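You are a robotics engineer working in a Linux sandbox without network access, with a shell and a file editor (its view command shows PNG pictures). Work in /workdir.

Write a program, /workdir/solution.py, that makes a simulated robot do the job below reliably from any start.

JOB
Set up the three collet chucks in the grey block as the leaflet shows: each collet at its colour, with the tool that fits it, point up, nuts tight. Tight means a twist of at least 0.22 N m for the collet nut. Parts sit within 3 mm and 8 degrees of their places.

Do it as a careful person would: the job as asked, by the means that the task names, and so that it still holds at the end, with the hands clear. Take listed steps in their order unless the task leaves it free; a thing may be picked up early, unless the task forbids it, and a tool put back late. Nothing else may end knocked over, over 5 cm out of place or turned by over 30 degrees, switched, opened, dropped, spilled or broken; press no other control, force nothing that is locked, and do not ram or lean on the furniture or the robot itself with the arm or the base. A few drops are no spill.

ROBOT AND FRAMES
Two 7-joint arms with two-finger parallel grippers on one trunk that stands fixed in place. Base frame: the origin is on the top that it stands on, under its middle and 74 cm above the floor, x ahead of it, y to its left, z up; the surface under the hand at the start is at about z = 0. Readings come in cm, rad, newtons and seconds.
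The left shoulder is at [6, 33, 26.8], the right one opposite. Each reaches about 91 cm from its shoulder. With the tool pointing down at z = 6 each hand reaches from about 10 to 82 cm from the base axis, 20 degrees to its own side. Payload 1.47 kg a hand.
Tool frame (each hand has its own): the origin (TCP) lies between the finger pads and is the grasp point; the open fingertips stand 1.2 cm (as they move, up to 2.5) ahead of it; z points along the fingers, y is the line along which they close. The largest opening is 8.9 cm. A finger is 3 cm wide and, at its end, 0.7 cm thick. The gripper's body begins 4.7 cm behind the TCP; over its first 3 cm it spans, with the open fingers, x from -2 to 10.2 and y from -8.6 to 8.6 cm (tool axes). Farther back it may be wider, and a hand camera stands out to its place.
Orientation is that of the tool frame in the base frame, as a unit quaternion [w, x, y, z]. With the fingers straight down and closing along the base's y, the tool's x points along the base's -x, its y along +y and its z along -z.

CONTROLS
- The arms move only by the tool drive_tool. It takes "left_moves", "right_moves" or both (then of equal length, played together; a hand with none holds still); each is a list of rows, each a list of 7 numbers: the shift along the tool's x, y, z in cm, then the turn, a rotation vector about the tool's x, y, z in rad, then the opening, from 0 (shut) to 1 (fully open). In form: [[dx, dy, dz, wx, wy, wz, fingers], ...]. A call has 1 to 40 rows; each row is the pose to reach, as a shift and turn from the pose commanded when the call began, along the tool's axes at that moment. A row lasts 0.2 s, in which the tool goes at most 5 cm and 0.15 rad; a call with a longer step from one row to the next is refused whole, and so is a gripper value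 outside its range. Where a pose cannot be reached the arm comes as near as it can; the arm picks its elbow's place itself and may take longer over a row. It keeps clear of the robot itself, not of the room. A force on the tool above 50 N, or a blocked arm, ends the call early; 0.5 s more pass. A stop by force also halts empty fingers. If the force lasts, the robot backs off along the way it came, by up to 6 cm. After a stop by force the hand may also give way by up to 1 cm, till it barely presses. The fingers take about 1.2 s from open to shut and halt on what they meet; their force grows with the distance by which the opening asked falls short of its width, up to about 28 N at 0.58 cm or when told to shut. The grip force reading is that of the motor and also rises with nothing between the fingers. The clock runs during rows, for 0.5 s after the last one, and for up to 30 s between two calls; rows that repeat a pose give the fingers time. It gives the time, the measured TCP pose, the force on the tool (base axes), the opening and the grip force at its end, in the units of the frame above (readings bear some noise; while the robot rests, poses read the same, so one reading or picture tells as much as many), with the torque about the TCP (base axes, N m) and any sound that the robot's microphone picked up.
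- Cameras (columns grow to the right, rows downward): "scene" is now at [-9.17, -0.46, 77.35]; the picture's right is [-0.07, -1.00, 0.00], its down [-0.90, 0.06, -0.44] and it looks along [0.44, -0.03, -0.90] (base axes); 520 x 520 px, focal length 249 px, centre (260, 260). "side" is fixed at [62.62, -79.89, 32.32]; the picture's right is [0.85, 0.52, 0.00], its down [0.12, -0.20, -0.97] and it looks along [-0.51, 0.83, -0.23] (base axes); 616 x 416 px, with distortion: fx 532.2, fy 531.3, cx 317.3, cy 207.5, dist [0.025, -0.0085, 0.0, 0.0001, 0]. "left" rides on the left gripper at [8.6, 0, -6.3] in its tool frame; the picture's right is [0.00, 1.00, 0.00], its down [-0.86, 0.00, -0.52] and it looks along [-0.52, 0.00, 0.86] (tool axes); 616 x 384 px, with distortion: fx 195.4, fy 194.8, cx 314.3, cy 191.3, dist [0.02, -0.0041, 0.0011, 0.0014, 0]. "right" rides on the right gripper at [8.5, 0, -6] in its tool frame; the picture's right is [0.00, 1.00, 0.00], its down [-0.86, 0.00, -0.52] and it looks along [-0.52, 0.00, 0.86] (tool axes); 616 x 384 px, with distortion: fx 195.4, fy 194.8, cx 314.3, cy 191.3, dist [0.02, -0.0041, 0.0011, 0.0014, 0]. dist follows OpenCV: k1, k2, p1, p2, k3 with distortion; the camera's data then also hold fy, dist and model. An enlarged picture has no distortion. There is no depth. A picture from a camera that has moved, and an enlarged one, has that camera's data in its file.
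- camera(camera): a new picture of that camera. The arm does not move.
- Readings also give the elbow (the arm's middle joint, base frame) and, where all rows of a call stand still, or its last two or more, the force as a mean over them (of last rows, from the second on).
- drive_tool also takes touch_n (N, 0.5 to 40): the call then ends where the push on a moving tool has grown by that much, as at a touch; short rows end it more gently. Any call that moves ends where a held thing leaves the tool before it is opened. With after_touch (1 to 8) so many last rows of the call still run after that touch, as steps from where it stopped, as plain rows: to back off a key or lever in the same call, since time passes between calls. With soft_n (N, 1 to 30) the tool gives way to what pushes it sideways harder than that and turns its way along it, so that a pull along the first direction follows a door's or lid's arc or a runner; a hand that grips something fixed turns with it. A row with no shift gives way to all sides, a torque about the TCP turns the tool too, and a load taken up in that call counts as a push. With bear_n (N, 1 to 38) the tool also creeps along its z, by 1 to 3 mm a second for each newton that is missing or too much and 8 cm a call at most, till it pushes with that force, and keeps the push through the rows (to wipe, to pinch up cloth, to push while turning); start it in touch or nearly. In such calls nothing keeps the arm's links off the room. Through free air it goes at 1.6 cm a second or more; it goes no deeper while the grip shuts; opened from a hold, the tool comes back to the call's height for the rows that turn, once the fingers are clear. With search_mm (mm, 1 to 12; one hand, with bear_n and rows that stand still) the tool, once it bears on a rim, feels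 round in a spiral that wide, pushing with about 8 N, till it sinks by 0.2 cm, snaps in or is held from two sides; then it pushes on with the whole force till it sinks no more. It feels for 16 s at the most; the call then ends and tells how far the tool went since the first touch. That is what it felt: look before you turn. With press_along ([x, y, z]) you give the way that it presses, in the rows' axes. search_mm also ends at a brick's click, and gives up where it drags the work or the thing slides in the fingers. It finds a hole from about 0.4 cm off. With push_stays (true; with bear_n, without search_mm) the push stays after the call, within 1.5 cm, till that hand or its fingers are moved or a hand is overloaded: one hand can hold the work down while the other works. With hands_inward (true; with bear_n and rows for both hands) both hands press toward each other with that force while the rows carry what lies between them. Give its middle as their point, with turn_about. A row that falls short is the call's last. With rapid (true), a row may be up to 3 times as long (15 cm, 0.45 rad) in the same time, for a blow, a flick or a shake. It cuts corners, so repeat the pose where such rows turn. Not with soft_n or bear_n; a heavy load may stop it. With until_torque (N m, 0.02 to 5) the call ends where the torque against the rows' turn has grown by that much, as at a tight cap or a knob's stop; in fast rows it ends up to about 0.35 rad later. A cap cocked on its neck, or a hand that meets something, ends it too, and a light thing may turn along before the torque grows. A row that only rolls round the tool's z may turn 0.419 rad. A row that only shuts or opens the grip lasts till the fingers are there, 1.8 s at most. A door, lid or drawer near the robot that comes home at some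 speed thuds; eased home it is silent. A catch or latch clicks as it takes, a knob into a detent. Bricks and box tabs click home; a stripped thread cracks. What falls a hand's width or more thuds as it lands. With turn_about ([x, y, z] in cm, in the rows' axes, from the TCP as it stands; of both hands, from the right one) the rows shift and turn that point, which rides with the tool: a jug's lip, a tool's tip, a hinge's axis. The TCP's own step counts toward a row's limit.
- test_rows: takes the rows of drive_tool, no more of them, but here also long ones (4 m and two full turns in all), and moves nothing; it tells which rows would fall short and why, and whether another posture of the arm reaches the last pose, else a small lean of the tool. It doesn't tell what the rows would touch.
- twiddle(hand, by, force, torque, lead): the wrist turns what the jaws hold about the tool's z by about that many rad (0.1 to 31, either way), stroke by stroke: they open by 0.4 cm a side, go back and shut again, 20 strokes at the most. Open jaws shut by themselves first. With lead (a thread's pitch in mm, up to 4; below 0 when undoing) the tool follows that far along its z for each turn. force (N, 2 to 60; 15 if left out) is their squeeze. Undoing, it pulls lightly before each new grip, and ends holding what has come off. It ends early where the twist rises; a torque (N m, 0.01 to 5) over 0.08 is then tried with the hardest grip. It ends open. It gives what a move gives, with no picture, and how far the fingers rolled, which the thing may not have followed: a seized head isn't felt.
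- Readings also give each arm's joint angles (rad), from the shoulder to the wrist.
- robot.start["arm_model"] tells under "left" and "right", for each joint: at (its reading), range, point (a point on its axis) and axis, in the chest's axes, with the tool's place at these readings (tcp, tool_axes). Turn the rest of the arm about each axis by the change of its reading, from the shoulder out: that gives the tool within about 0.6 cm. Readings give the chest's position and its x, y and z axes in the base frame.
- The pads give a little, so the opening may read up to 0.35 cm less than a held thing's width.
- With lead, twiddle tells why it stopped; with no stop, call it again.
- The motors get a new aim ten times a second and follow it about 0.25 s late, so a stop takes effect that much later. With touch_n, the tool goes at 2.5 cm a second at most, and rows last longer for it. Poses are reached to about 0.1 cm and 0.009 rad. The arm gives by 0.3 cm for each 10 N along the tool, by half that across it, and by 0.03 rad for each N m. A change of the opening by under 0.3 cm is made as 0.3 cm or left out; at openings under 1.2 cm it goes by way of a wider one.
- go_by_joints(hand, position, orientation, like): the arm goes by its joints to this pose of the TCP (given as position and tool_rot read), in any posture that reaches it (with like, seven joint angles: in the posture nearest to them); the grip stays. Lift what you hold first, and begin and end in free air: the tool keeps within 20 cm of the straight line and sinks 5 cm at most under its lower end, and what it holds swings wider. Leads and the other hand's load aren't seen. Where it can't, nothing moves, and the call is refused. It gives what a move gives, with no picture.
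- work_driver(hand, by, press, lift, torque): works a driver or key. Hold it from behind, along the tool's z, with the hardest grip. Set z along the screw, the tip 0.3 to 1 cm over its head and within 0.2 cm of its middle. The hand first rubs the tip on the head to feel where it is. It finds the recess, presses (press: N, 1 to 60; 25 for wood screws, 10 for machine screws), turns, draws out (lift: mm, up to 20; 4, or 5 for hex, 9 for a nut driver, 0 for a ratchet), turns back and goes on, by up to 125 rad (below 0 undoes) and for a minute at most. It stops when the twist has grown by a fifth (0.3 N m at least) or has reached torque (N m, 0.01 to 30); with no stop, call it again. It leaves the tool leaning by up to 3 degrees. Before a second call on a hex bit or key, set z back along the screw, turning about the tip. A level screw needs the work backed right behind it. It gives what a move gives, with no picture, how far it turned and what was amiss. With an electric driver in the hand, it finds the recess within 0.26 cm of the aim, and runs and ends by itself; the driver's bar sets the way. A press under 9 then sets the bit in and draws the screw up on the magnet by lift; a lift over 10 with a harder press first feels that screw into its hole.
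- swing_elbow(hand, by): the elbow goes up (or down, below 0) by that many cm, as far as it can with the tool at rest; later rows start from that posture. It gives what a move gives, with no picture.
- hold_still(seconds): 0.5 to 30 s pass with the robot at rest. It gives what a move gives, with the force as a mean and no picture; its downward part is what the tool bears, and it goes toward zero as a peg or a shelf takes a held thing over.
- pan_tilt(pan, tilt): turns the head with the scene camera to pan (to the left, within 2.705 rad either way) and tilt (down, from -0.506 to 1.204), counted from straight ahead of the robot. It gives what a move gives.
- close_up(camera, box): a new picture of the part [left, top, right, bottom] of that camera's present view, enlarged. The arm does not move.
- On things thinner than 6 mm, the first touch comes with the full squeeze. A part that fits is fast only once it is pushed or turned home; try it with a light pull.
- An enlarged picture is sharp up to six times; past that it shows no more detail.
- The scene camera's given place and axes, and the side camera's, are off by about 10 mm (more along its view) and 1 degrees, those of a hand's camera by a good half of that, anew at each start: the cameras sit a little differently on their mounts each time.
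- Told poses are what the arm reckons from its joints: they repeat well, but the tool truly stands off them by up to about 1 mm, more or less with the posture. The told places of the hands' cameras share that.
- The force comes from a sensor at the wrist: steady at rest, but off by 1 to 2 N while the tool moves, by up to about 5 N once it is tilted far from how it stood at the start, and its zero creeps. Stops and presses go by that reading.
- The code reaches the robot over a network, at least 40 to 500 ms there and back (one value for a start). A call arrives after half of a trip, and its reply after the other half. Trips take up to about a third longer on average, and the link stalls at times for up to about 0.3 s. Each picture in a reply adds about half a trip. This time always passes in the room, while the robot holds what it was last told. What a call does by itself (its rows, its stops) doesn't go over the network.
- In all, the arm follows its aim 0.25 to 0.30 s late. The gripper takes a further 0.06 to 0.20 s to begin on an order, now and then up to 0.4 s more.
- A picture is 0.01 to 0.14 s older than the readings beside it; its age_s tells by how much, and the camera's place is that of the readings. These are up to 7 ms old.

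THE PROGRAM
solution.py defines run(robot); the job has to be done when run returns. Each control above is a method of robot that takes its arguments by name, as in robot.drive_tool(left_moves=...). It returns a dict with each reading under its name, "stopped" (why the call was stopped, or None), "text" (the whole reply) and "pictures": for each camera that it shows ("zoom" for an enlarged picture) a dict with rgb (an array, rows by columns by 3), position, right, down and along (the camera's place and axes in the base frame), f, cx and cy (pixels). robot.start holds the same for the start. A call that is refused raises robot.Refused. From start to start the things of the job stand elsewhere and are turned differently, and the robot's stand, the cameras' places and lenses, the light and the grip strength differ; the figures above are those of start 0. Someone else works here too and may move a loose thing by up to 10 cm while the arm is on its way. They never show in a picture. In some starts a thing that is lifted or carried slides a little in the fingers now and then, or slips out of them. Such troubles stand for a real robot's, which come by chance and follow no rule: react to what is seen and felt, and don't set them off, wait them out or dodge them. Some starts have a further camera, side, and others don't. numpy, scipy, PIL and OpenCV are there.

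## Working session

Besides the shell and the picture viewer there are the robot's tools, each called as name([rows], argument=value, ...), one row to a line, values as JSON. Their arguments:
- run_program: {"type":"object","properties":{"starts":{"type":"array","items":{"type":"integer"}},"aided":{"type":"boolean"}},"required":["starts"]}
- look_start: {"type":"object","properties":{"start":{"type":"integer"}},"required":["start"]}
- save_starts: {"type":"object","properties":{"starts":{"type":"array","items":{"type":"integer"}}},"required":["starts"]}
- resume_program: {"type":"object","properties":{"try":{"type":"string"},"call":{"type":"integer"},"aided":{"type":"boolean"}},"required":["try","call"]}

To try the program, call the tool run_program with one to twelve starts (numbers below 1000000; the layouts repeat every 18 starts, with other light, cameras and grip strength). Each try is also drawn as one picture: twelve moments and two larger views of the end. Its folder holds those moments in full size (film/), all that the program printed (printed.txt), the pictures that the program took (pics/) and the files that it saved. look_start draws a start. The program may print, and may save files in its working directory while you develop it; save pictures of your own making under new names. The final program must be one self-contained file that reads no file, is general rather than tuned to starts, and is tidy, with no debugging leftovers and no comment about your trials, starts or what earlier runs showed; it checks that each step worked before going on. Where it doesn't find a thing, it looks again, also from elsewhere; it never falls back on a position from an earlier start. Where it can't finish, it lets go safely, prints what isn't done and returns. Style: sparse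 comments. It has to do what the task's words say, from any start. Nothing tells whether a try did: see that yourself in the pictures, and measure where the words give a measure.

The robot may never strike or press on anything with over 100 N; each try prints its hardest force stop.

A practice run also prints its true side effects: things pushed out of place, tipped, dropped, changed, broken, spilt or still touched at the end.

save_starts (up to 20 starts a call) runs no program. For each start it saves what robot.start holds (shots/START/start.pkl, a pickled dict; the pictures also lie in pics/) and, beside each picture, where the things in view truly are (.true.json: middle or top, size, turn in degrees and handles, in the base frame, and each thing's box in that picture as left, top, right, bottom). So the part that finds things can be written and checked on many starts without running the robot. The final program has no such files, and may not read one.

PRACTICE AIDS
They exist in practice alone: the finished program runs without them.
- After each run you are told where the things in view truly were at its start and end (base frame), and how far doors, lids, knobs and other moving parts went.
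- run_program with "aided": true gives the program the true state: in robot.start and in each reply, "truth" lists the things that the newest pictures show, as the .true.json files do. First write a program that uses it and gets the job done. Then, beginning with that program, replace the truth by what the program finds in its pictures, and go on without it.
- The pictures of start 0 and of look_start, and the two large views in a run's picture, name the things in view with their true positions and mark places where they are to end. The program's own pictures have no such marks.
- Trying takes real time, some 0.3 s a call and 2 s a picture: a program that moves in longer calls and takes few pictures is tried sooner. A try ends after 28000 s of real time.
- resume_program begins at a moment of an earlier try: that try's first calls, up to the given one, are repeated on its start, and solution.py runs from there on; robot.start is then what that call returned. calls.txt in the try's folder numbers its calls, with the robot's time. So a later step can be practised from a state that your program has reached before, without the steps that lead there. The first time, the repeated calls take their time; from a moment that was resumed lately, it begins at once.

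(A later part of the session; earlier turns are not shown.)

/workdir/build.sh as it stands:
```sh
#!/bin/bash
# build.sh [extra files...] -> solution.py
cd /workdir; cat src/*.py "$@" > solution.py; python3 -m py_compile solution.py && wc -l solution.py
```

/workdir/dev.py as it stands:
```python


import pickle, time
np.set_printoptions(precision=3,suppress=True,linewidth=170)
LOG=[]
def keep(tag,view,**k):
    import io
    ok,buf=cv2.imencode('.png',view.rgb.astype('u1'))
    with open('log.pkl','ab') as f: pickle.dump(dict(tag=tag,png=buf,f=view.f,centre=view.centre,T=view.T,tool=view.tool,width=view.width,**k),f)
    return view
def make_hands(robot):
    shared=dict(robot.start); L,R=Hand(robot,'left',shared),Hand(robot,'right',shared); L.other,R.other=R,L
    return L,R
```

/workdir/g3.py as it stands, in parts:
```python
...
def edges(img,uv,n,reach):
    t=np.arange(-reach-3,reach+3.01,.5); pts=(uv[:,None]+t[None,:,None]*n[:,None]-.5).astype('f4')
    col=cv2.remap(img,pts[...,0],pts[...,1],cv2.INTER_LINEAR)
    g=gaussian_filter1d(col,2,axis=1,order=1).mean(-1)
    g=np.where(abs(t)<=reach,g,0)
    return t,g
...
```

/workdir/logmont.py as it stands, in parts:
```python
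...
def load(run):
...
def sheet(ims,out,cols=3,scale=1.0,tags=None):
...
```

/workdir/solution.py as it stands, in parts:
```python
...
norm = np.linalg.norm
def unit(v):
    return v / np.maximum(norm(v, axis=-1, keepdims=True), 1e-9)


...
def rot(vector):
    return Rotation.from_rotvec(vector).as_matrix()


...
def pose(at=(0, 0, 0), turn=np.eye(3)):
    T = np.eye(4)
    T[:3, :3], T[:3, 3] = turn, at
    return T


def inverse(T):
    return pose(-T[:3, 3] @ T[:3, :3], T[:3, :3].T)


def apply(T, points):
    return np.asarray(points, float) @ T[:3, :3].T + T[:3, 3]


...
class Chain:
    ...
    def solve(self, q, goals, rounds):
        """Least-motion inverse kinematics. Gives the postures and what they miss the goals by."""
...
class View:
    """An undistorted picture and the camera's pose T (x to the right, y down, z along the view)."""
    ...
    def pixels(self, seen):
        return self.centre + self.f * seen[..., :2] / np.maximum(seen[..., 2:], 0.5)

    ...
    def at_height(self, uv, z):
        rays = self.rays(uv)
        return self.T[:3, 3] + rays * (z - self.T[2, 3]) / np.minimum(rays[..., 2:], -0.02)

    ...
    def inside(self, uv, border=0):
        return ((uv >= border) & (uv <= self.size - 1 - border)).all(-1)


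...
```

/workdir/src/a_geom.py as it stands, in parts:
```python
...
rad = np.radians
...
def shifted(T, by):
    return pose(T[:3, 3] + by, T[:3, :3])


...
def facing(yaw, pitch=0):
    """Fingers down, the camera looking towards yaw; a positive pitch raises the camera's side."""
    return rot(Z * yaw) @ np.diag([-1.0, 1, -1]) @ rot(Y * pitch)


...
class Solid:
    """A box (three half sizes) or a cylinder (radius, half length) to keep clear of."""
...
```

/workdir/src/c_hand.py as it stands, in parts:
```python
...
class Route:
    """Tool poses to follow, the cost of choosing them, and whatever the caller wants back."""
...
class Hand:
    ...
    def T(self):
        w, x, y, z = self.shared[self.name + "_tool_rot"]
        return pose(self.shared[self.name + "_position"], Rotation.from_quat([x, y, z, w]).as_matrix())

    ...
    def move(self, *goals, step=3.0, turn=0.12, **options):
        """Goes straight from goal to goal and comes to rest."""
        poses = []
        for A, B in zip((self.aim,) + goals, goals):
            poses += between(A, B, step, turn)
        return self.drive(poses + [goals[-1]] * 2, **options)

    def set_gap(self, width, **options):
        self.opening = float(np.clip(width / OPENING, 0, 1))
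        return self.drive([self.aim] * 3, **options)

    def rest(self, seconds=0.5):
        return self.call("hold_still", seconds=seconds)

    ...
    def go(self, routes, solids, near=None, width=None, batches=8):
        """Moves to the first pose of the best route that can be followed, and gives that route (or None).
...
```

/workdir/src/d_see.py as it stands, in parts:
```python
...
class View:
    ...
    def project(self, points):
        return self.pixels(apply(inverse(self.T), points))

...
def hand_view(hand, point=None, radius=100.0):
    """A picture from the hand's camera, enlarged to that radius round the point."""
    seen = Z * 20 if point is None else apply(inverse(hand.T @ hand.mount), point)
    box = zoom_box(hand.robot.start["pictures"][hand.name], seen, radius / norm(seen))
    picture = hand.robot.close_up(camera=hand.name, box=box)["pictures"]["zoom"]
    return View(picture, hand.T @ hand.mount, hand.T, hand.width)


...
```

View /workdir/v/a1.png

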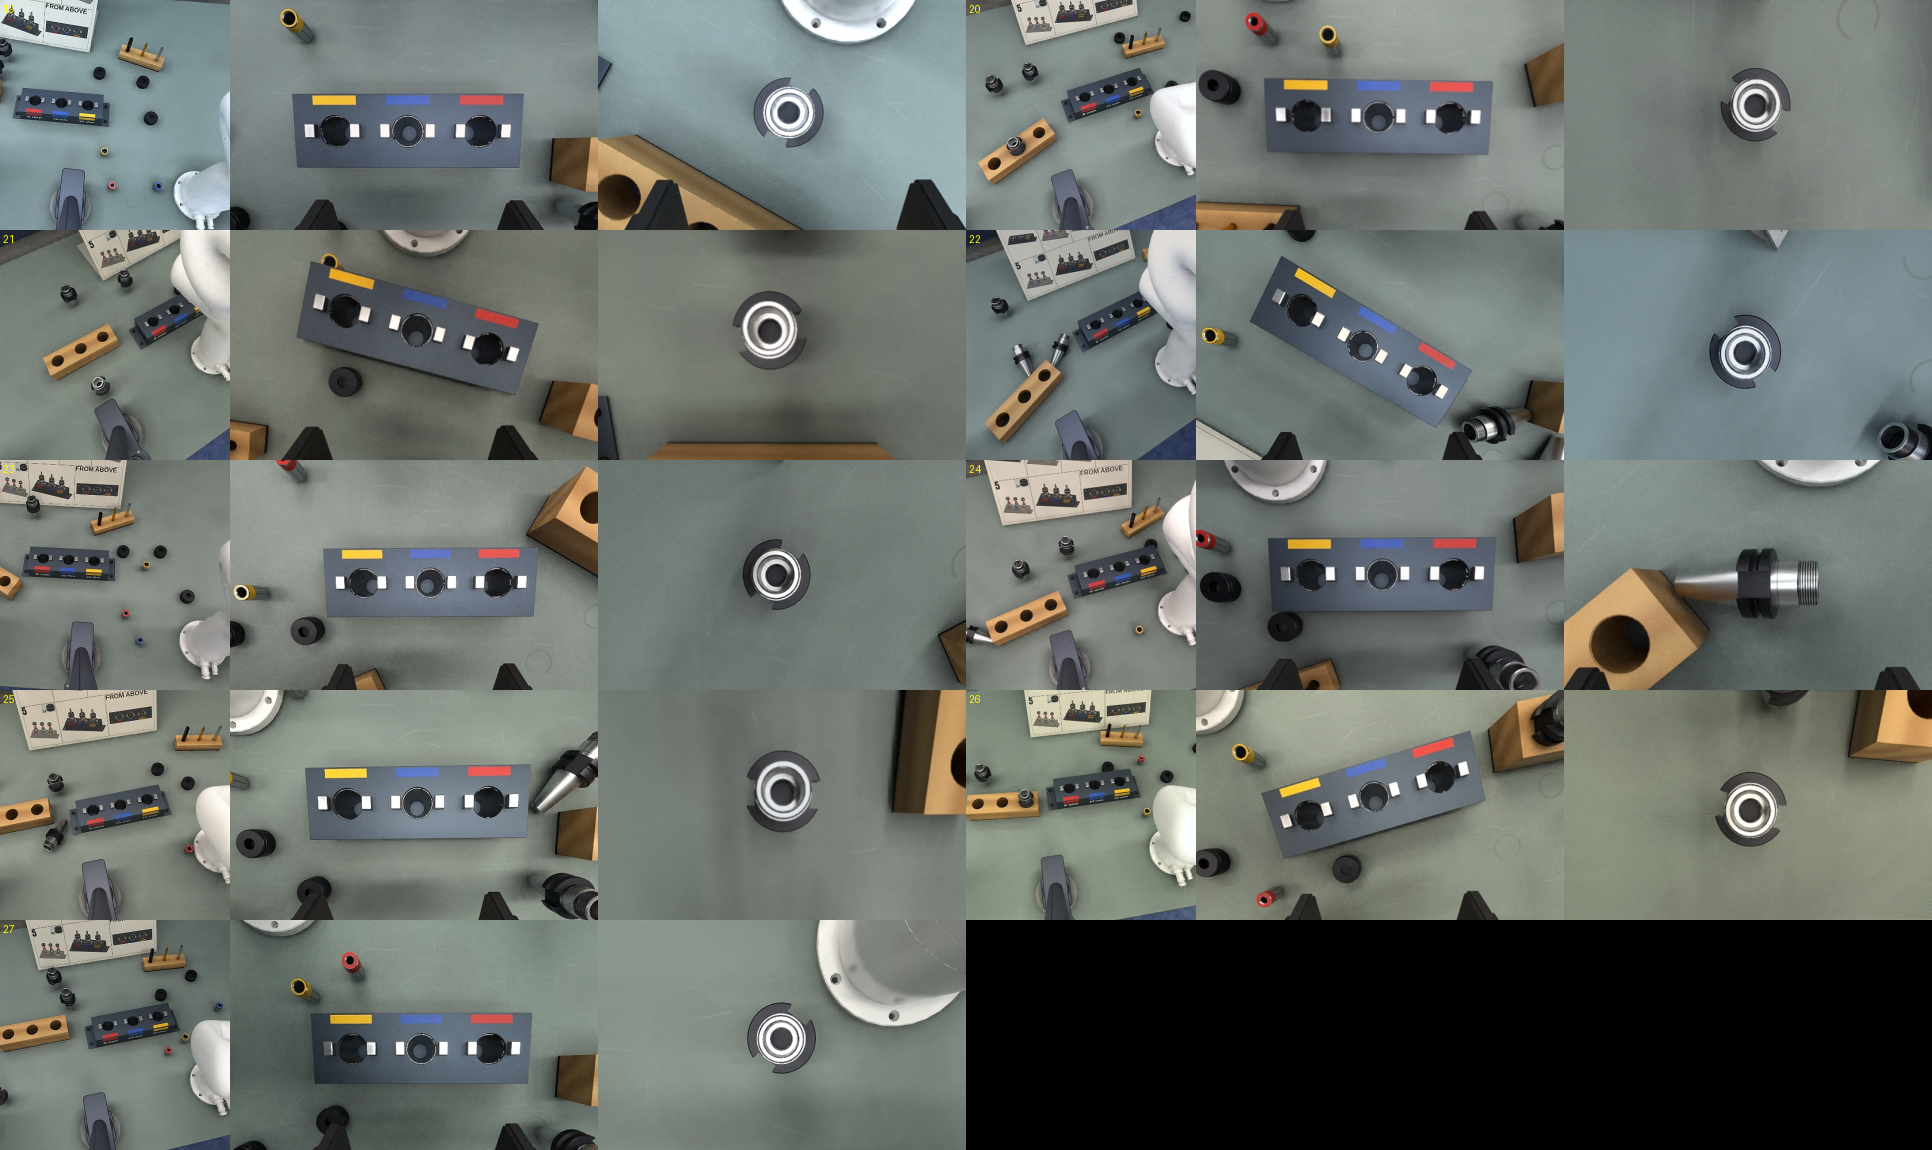

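```bash
cd /workdir
cat > src/e_shapes.py <<'EOF'


# ---------------------------------------------------------------- what the things look like

TABLE, DARK, SLATE, STEEL, BRIGHT, RED, BLUE, YELLOW, GOLD, WOOD, PAPER, UNKNOWN = range(12)
SHADES = np.array([(1, 1, 1), (.3, .27, .32), (.5, .55, .75), (1.05, 1, 1.05), (1.8, 1.6, 1.7), (1.7, .5, .5),
                   (.5, .7, 1.6), (1.9, 1.4, .3), (1.2, .7, .1), (1.5, 1, .55), (1.7, 1.5, 1.4), (1, 1, 1)])


def circle(z, radius, x=0.0, y=0.0):
    angles = np.linspace(0, 2 * np.pi, 48, endpoint=False)
    return np.stack([x + radius * np.cos(angles), y + radius * np.sin(angles), z + 0 * angles], 1)


def lathe(material, *profile):
    return material, np.vstack([circle(z, radius) for z, radius in profile]), None


def box(material, xs, ys, zs, normal=None):
    return material, np.array(list(itertools.product(xs, ys, zs)), float), normal


class Shape:
    """Convex pieces (material, corners, normal if flat) stacked along z, with the foot at the origin."""

    def __init__(self, name, pieces, **facts):
        self.name, self.pieces = name, pieces
        corners = np.vstack([piece[1] for piece in pieces])
        self.low, self.high = corners.min(0), corners.max(0)
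        self.middle, self.length = (self.low + self.high) / 2, self.high[2]
        self.radius, self.span = self.high[1], norm(corners - self.middle, axis=1).max()
        self.levels = np.array([piece[1][:, 2].mean() for piece in pieces]).round(3)
        self.__dict__.update(facts)

    def outlines(self, view, seen):
        """Material, pixels and corners of each piece's outline, back to front; seen is the pose before the camera."""
        eye = inverse(seen)[:3, 3]
        for k in np.argsort(-np.abs(self.levels - eye[2]), kind="stable"):
            material, corners, normal = self.pieces[k]
            if normal is None or normal @ unit(eye - corners[0]) > 0.05:
                uv = np.clip(view.pixels(apply(seen, corners)), -2e4, 2e4)
                hull = cv2.convexHull(uv.astype(np.float32), returnPoints=False)[:, 0]
                yield material, uv[hull], corners[hull]


def slotted(material, z0, z1, radius):
    half = np.linspace(-1, 1, 21) * np.arccos(0.805 / radius)
    wings = [(material, np.array([(radius * np.sin(a), side * radius * np.cos(a), z) for a in half for z in (z0, z1)]),
              None) for side in (-1, 1)]
    return wings + [box(material, (-1.63, 1.63), (-0.9, 0.9), (z0, z1))]


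def block_shape(top=5.36, pitch=7.5, hl=11.775, hw=3.82, lw=2.23, l0=-3.61, l1=-2.645, k0=1.77, k1=2.72, kw=0.67, kh=0.82, pl=13.5, pz=0.5, f0=4.2, f1=5.2):
    pieces = [box(SLATE, (-hw, hw), (-pl, pl), (0, pz)), box(SLATE, (-hw, hw), (-hl, hl), (0, top))]
    for colour, y in ((RED, pitch), (BLUE, 0), (YELLOW, -pitch)):
        pieces += [box(colour, (l0, l1), (y - lw, y + lw), [top], Z), box(colour, [-hw], (y - lw, y + lw), (f0, f1), -X)]
        pieces += [box(BRIGHT, (-kw, kw), (y + side * k0, y + side * k1), [top + kh], Z) for side in (-1, 1)]
    return Shape("grey block", pieces)


BLOCK = block_shape()
EOF
cat > src/f_fit.py <<'EOF'


# ---------------------------------------------------------------- fitting shapes to pictures

def fill(image, uv, value):
    cv2.fillConvexPoly(image, np.round(uv * 16).astype(np.int32), int(value), shift=4)


def lookup(image, uv):
    u, v = np.clip(np.round(uv), 0, np.array(image.shape[1::-1]) - 1).astype(int).T
    return image[v, u]


def nudge(p):
    return pose(p[:3], rot(p[3:6]))


class Edges:
    """Points on a shape's outlines, and where the picture shows an edge within reach (cm) of each."""

    def __init__(self, view, shape, seen, reach, behind=None, hidden=None):
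        self.view = view
        scale = view.f / max(3.0, apply(seen, shape.middle)[2])
        self.points, self.normals, inner, outer = self.sample(view, shape, seen, behind)
        at = view.pixels(apply(seen, self.points))
        keep = view.inside(at, 4) & (inner != outer)
        if hidden is not None:
            keep &= ~lookup(hidden, at)
        self.points, self.normals, at, inner, outer = (a[keep] for a in (self.points, self.normals, at, inner, outer))
        self.expected, self.scale, self.inner, self.outer = len(at), scale, inner, outer
        self.found, self.weights = at, np.zeros(len(at))
        if len(at):
            self.search(at, inner, outer, max(2.0, reach * scale))

    @staticmethod
    def sample(view, shape, seen, behind):
        drawn = list(shape.outlines(view, seen))
        order = np.zeros(view.size[::-1], np.uint8)
        for k, (_, uv, _) in enumerate(drawn):
            fill(order, uv, k + 1)
        materials = np.array([TABLE] + [piece[0] for piece in drawn])
        parts = []
        for k, (material, uv, corners) in enumerate(drawn):
            sides = np.roll(uv, -1, 0) - uv
            lengths = np.maximum(norm(sides, axis=1), 1e-6)
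            ends = np.cumsum(lengths)
            along = np.arange(1.5, ends[-1], max(3, ends[-1] / 300))
            side = np.searchsorted(ends, along)
            share = 1 - (ends[side] - along) / lengths[side]
            points = corners[side] + share[:, None] * (np.roll(corners, -1, 0) - corners)[side]
            normals = unit(sides[side, ::-1] * (1, -1))
            at = view.pixels(apply(seen, points))
            beyond = lookup(order, at + 2 * normals)
            outer = materials[beyond]
            if behind is not None:
                outer = np.where(beyond == 0, lookup(behind, at + 2 * normals), outer)
            keep = (lookup(order, at - 1.5 * normals) == k + 1) & (beyond <= k)
            parts.append((points[keep], normals[keep], np.full(keep.sum(), material), outer[keep]))
        return (np.concatenate(column) for column in zip(*parts))

    def search(self, at, inner, outer, reach):
        offsets = np.arange(-reach - 4, reach + 4.01, 0.5)
        along = self.normals[:, ::-1] * (1, -1)
        profile = 0
        for aside in (-1.2, 0, 1.2):
            uv = (at[:, None] + offsets[:, None] * self.normals[:, None] + aside * along[:, None]).astype(np.float32)
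            profile = profile + cv2.remap(self.view.tones, uv[..., 0], uv[..., 1], cv2.INTER_LINEAR,
                                          borderMode=cv2.BORDER_REPLICATE) / 3
        contrast = SHADES[inner] - SHADES[outer]
        coloured = np.isin(inner, (RED, BLUE, YELLOW, GOLD, WOOD)) | np.isin(outer, (RED, BLUE, YELLOW, GOLD, WOOD))
        contrast = unit(contrast - 0.8 * coloured[:, None] * contrast.mean(1, keepdims=True))
        drop = -2 * gaussian_filter1d(np.einsum("ntc,nc->nt", profile, contrast), 2, axis=1, order=1)
        vague = (inner == STEEL) & (outer != DARK) & ~coloured | (outer == UNKNOWN)
        drop = np.where(vague[:, None], np.abs(drop), drop)
        peaks = (drop >= np.roll(drop, 1, 1)) & (drop > np.roll(drop, -1, 1)) & (np.abs(offsets) <= reach)
        merit = np.where(peaks, np.minimum(drop, 0.12 + 0.3 * drop), 0) * np.exp(-0.7 * (offsets / reach) ** 2)
        best, rows = np.clip(merit.argmax(1), 1, len(offsets) - 2), np.arange(len(at))
        a, b, c = (drop[rows, best + k] for k in (-1, 0, 1))
        off = offsets[best] + 0.25 * np.clip((a - c) / np.minimum(a - 2 * b + c, -1e-6), -2, 2)
        self.found = at + off[:, None] * self.normals
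        self.weights = np.where(merit.max(1) > 0.012, np.clip(b / 0.06, 0, 1), 0)

    def misses(self, seen):
        return ((self.view.pixels(apply(seen, self.points)) - self.found) * self.normals).sum(1)

    def support(self, seen):
        """The share of the outline that lies on edges of the picture."""
        on = np.abs(self.misses(seen)) < 0.8 + 0.03 * self.scale
        return (on * np.minimum(1, 2 * self.weights)).sum() / max(self.expected, 20)


def adjust(all_edges, place, spread, p, tolerances):
    """The parameters p (expected within spread of zero) for which place(p, view) puts the outlines on their edges."""
    def misses(q):
        return np.concatenate([edges.misses(place(q, edges.view)) for edges in all_edges])

    spread = np.asarray(spread, float)
    sure = np.concatenate([edges.weights * min(1, 40 / (edges.expected + 1)) for edges in all_edges])
    for tolerance in tolerances:
        r = misses(p)
        J = np.transpose([(misses(p + 1e-3 * spread * axis) - r) / 1e-3 if s else 0 * r
                          for s, axis in zip(spread, np.eye(len(p)))])
        relative, step = p / np.maximum(spread, 1e-9), 0 * p
        for _ in range(4):
            weighted = J.T * sure / (1 + ((r + J @ step) / tolerance) ** 2) / 0.5 ** 2
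            step = -np.linalg.solve(weighted @ J + np.eye(len(p)), weighted @ r + relative)
        p = p + step * spread
    return p


def fit(views, shape, place, spread, reach, masks=lambda view: ()):
    """Fits the parameters of place(p, view), the shape's pose before each camera. Gives them and the edges."""
    p = np.zeros(len(spread))
    for near in (reach, 0.7 * reach, 0.45 * reach, 0.25 * reach + 0.03, 0.1 * reach + 0.05, 0.08):
        all_edges = [Edges(view, shape, place(p, view), near, *masks(view)) for view in views]
        tolerance = max(0.6, 0.3 * near * all_edges[0].scale)
        p = adjust(all_edges, place, spread, p, (2 * tolerance, tolerance))
    return p, all_edges
EOF
cat > off.py <<'EOF'
# offline helpers
import glob,sys,time
exec(''.join(open(f).read() for f in sorted(glob.glob('/workdir/src/*.py'))))
from logmont import load,sheet
np.set_printoptions(precision=3,suppress=True,linewidth=170)
DATA=['runs/008_start0/log.pkl']+[f'runs/009_start{s}/log.pkl' for s in range(19,28)]
def mkview(e,mount=None):
    v=View(dict(rgb=e['rgb'],f=e['f'],cx=e['centre'][0]+.5,cy=e['centre'][1]+.5),e['T'] if mount is None else e['tool']@mount,e['tool'],e['width'])
    if not hasattr(v,'tones'): v.tones=v.rgb/np.median(v.rgb.reshape(-1,3),0)
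    v.e=e
    return v
def draw(view,shape,seen,im=None,colour=(0,255,0),z=1):
    im=cv2.resize(view.rgb.astype('u1'),None,fx=z,fy=z,interpolation=cv2.INTER_CUBIC) if im is None else im
    pts,n,a,b=Edges.sample(view,shape,seen,None)
    for u in view.pixels(apply(seen,pts[a!=b])): cv2.circle(im,tuple(np.round(((u+.5)*z-.5)*16).astype(int).tolist()),8,colour,-1,cv2.LINE_AA,4)
    return im
EOF
cat > g6.py <<'EOF'
exec(open('off.py').read())
import pickle
def label_init(v,B):
    t=v.tones; out=[]
    masks=[t[...,0]>1.9*np.maximum(t[...,1],t[...,2]), t[...,2]>1.6*np.maximum(t[...,0],t[...,1]), (t[...,1]>2.0*t[...,2])&(t[...,1]>.9)]
    c=[]
    for m in masks:
        n,l,st,ce=cv2.connectedComponentsWithStats(m.astype('u1')); c.append([(v.at_height(ce[k],5.36),ce[k]) for k in range(1,n) if st[k,4]>1.5*v.scale(v.at_height(ce[k],5.36))**2*.5])
    best=min(itertools.product(*c),key=lambda t:abs(norm(t[0][0]-t[1][0])-7.5)+abs(norm(t[2][0]-t[1][0])-7.5)+norm(t[0][0]+t[2][0]-2*t[1][0]))
    return np.array([b[1] for b in best])
OUT={}
for f in DATA:
    L=load(f)
    for hand in('right','left'):
        try:
            vs=[mkview(e) for e in L if e['tag']=='cal '+hand]; told=inverse(vs[0].tool)@vs[0].T; B=pose(vs[0].e['block']*(1,1,0))
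            place=lambda p,v: inverse(v.tool@told@nudge(p))@B@pose((p[6],p[7],0),rot(Z*p[8]))
            good=[];uv=[]
            for v in vs:
                try: uv.append(label_init(v,B)); good.append(v)
                except ValueError: pass
            lab=np.array([(-3.13,y,5.36) for y in(7.5,0,-7.5)])
            spread=np.array([.6,.6,1,.012,.012,.012,3,3,.2])
            s=least_squares(lambda p:np.concatenate([(v.pixels(apply(place(p,v),lab))-u).ravel()/2 for v,u in zip(good,uv)]+[p/spread]),np.zeros(9),loss='soft_l1')
            p0=s.x
            p,E=fit(good,BLOCK,lambda p,v:place(p0+p,v),spread,.5); p=p+p0
            print(f[5:16],hand,len(good),p*[1,1,1,57.3,57.3,57.3,1,1,57.3]+np.r_[[0]*6,B[:2,3],0],[round(e.support(place(p,e.view)),2) for e in E])
            OUT[f,hand]=(told@nudge(p),B@pose((p[6],p[7],0),rot(Z*p[8])))
        except Exception as ex: print(f,hand,repr(ex))
pickle.dump(OUT,open('cal.pkl','wb'))
EOF
time python3 g6.py
```

```text
008_start0/ right 3 [-0.001 -0.323 -1.628  0.052 -0.001  0.57  27.011 -4.929 -0.508] [np.float64(0.91), np.float64(0.93), np.float64(1.0)]
008_start0/ left 3 [ 0.208  0.221  0.652 -0.28   0.438  0.463 27.096 -4.923  0.131] [np.float64(0.98), np.float64(0.95), np.float64(0.92)]
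009_start19 right 3 [-0.175  0.326  0.85   0.231  0.073  0.118 26.973  5.059 -0.316] [np.float64(0.97), np.float64(1.0), np.float64(0.99)]
009_start19 left 3 [-0.342  0.027 -0.81  -0.237  0.015  0.157 26.939  5.033 -0.109] [np.float64(1.0), np.float64(1.0), np.float64(0.97)]
009_start20 right 3 [ -0.295  -0.359   0.443   0.772   0.552  -0.89   27.035 -20.021   0.324] [np.float64(1.0), np.float64(0.93), np.float64(0.98)]
009_start20 left 3 [ -0.332   0.417  -0.132  -0.384  -0.038  -0.562  26.979 -19.982  -0.355] [np.float64(0.99), np.float64(0.87), np.float64(0.99)]
009_start21 right 3 [  0.037   0.444   0.907   0.02   -0.182  -0.052  22.077 -29.976   0.49 ] [np.float64(0.97), np.float64(0.83), np.float64(0.98)]
009_start21 left 3 [  0.47    0.6     1.066   0.3     0.906  -0.029  22.042 -29.955  -0.056] [np.float64(0.84), np.float64(0.83), np.float64(0.83)]
009_start22 right 3 [  0.121  -0.247  -0.362  -0.492   0.032   0.452  26.929 -25.002  -0.441] [np.float64(0.93), np.float64(0.96), np.float64(0.98)]
009_start22 left 2 [  0.053  -0.065   0.435   0.55    0.376   0.042  27.37  -25.07    0.145] [np.float64(0.98), np.float64(0.99)]
009_start23 right 3 [-0.569 -0.459 -0.855 -0.206 -0.153 -0.736 26.924  5.041  0.927] [np.float64(0.96), np.float64(0.99), np.float64(0.97)]
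009_start23 left 3 [ 0.389  0.388 -0.422  1.001  0.254 -0.566 26.985  5.017 -0.077] [np.float64(0.98), np.float64(0.97), np.float64(0.95)]
009_start24 right 3 [ -0.135   0.25    0.363   0.477   0.242   1.059  21.996 -19.949  -0.782] [np.float64(0.96), np.float64(0.88), np.float64(0.97)]
009_start24 left 3 [  0.159  -0.627   1.045   0.125   0.203   0.49   22.035 -19.983  -0.153] [np.float64(0.94), np.float64(0.96), np.float64(0.95)]
009_start25 right 3 [ 0.666  0.029  0.078  0.025 -0.377  0.943 22.023 -9.976 -0.172] [np.float64(0.93), np.float64(0.87), np.float64(1.0)]
009_start25 left 3 [-0.211  0.235  1.787  0.227  0.391  0.255 21.981 -9.992  0.21 ] [np.float64(0.95), np.float64(0.81), np.float64(0.92)]
009_start26 right 3 [ -0.467  -0.245  -0.634  -0.308   0.142   0.891  26.961 -15.035   0.116] [np.float64(0.96), np.float64(0.85), np.float64(0.98)]
009_start26 left 3 [  0.109  -0.396   0.584   0.6    -0.678  -0.328  26.989 -14.984   0.173] [np.float64(0.98), np.float64(0.87), np.float64(0.95)]
009_start27 right 3 [ -0.532  -0.016  -0.092   0.412  -0.027   0.072  27.004 -14.977  -0.005] [np.float64(0.94), np.float64(1.0), np.float64(0.98)]
009_start27 left 3 [  0.258  -0.32    0.098   0.148  -0.6     0.07   26.991 -14.978  -0.23 ] [np.float64(0.98), np.float64(1.0), np.float64(0.95)]
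real	0m4.867s
user	0m4.970s
sys	0m0.169s
```

```bash
cd /workdir && cat > t2.py <<'EOF'
def run(robot):
    L,R=make_hands(robot)
    R.mount=R.told_mount@nudge(np.array([-0.001,-0.323,-1.628,*rad([0.052,-0.001,0.57])]))
    L.mount=L.told_mount@nudge(np.array([0.208,0.221,0.652,*rad([-0.28,0.438,0.463])]))
    S=[Solid(pose((27,-5,3.1)),(3.9,13.5,3.1)),Solid(pose((53.6,1.2,13.3),rot(Z*rad(-106)))@pose((0,1,-1),rot(X*rad(54))),(21,16.5,1.5)),Solid(pose((30.5,24,2.7)),(2.9,10,2.7)),
       Solid(pose((45.8,-33.1,4.7),rot(Z*rad(-5))),(2,7,4.7))]+[Solid(pose((x,y,4.8)),(2.3,4.8)) for x,y in((14.3,20.5),(22,19.7))]+[Solid(pose((20.7,10.9,2.2)),(5,2.4))]
    S+=[Solid(pose((x,y,1.7)),(1.9,1.7)) for x,y in((19.3,-36.3),(17.9,-19.4),(28.3,-34.3),(37.6,-26.4),(25.8,-27),(7.5,-14.3))]
    def side(h,P,yaws,r,dist=24,slant=70,tag=''):
        P=np.array(P,float); routes=[]
        for k,yaw in enumerate(yaws):
          for pitch,off in((-slant+30,30),(-slant+45,45),(slant+10,10),(slant,0),(slant-15,-15)):
            for sgn in (1,):
                Rm=facing(rad(yaw+(0 if pitch<0 else 180)),rad(pitch)); d=Rm@(-np.sin(rad(off)),0,np.cos(rad(off))); eye=P-dist*d
                routes.append(Route(k*.3,pose(eye-Rm@h.mount[:3,3],Rm)))
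        r_=h.go(routes,S); print(tag,r_ is not None)
        if r_: keep(tag,hand_view(h,P,r))
    R.go([Route(0,pose((8,-68,32),facing(rad(-90+a)))) for a in(-90,90)],S)
    side(L,(14.3,20.5,4.8),(180,150,210,120,240,0,30,330),5.5,slant=55,tag='chuck')
    side(L,(14.3,20.5,4.8),(90,60,120,270,300,240),5.5,slant=65,tag='chuck')
    side(L,(27,-5,4),(0,180,30,330),9,slant=55,tag='block')
    L.go([Route(0,pose((8,68,32),facing(rad(90+a)))) for a in(-90,90)],S)
    side(R,(25.8,-27,1.7),(90,270,60,240,120,300),2.5,slant=60,tag='collet')
    side(R,(28.3,-34.3,1),(90,270,60,240,120,300),2.5,slant=60,tag='nut')
    side(R,(45.8,-33.1,4.7),(0,180,20,200,340,160),6,slant=65,tag='tools')
    for P in((45.8,-33.1,9),(45.4,-37.9,9),(46.2,-28.4,9)): keep('tip',hand_view(R,np.array(P),1))
    side(R,(45.8,-33.1,4.7),(0,180,20,200,340,160),6,slant=5,tag='tools')
    R.move(shifted(R.aim,Z*6))
    for w in(8.88,3.8,2.0,0.8):
        R.set_gap(w); R.rest(); print(R.width); keep('fingers',hand_view(R,apply(R.T,(0,0,0)),6))
EOF
./build.sh dev.py t2.py
```

```text
841 solution.py
```

run_program(starts=[0], aided=true)

```text
start 0: the program ran to its end; ended at 75 s after 49 calls; force stops 0; side effects: none; picture: runs/010_start0/film.png
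truly, at the start (base frame, cm): collet chuck middle [14.3, 20.5, 4.8], turned -136.0 degrees; red collet middle [25.8, -27.0, 1.7], turned 135.0 degrees; gold drill middle [45.8, -33.1, 4.9], turned -95.0 degrees; collet chuck middle [22.0, 19.7, 4.8], turned 158.0 degrees; blue collet middle [19.3, -36.3, 1.7], turned 56.0 degrees; silver reamer middle [45.4, -37.9, 4.9], turned -95.0 degrees; collet chuck middle [20.7, 10.9, 2.2], turned 33.0 degrees; yellow collet middle [7.5, -14.3, 1.7], turned 96.0 degrees; black tap middle [46.2, -28.4, 4.9], turned -95.0 degrees; collet nut middle [17.9, -19.4, 1.0], turned 176.0 degrees; collet nut middle [37.6, -26.4, 1.0], turned 49.0 degrees; collet nut middle [28.3, -34.3, 1.0], turned -47.0 degrees; collet chuck leaflet middle [53.6, 1.2, 13.3], turned -106.0 degrees; chuck carrier block middle [30.5, 24.0, 2.7], turned -90.0 degrees; drill block middle [45.8, -33.1, 1.5], turned -95.0 degrees
truly, at the end (base frame, cm): collet chuck middle [14.3, 20.5, 4.8], turned -136.0 degrees; red collet middle [25.8, -27.0, 1.7], turned 135.0 degrees; gold drill middle [45.8, -33.1, 4.9], turned -95.0 degrees; collet chuck middle [22.0, 19.7, 4.8], turned 158.0 degrees; blue collet middle [19.3, -36.3, 1.7], turned 56.0 degrees; silver reamer middle [45.4, -37.9, 4.9], turned -95.0 degrees; collet chuck middle [20.7, 10.9, 2.2], turned 33.0 degrees; yellow collet middle [7.5, -14.3, 1.7], turned 96.0 degrees; black tap middle [46.2, -28.4, 4.9], turned -95.0 degrees; collet nut middle [17.9, -19.4, 1.0], turned 176.0 degrees; collet nut middle [37.6, -26.4, 1.0], turned 49.0 degrees; collet nut middle [28.3, -34.3, 1.0], turned -47.0 degrees; drill block middle [45.8, -33.1, 1.5], turned -95.0 degrees; collet chuck leaflet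 middle [53.6, 1.2, 13.3], turned -106.0 degrees
chuck True
chuck True
block True
collet True
nut True
tools True
tools True
8.88
3.85
2.05
0.88
```

```bash
cd /workdir && cat > g7.py <<'EOF'
exec(open('off.py').read())
L=load('010')
def rect(e,P,hw,z0,z1,s):
    v=mkview(e); P=np.array([*P,0.]); d=unit((v.T[:3,3]-P)*(1,1,0)); a=np.cross(Z,d)
    u,z=np.meshgrid(np.arange(-hw,hw,1/s),np.arange(z1,z0,-1/s))
    uv=v.project(P+u[...,None]*a+z[...,None]*Z).astype('f4')
    im=cv2.remap(v.rgb,uv[...,0],uv[...,1],cv2.INTER_CUBIC); im=(255*(np.clip(im,0,255)/255)**.6).astype('u1')
    g=im.copy()
    for x in np.arange(-int(hw*2),int(hw*2)+1)/2: cv2.line(g,(int((x+hw)*s),0),(int((x+hw)*s),9999),(255,255,0) if x%1==0 else (0,255,255),1)
    for x in np.arange(int(z0*2),int(z1*2)+1)/2:
        cv2.line(g,(0,int((z1-x)*s)),(9999,int((z1-x)*s)),(255,255,0) if x%1==0 else (0,255,255),1)
        if x%1==0: cv2.putText(im,str(int(x)),(2,int((z1-x)*s)),0,.5,(255,0,0),2)
    return cv2.addWeighted(im,.8,g,.2,0)
a=[rect(L[0],(14.3,20.5),2.6,-.5,10.5,80),rect(L[1],(14.3,20.5),2.6,-.5,10.5,80)]
b=np.vstack([rect(L[3],(25.8,-27),2.2,-.6,4,100),rect(L[4],(28.3,-34.3),2.2,-1.1,3.1,100)])
c=[rect(L[5],P,1,-.5,10.5,80) for P in((45.4,-37.9),(45.8,-33.1),(46.2,-28.4))]
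H=min(x.shape[0] for x in a+[b]+c); cv2.imwrite('v/a.png',np.hstack([x[:H] for x in a+[b]+c])[...,::-1])
sheet([L[i]['rgb'] for i in(2,6,7,8,9,10,11,12,13)],'v/a1.png',3,.9)
EOF
python3 g7.py
```

```text
(no output)
```

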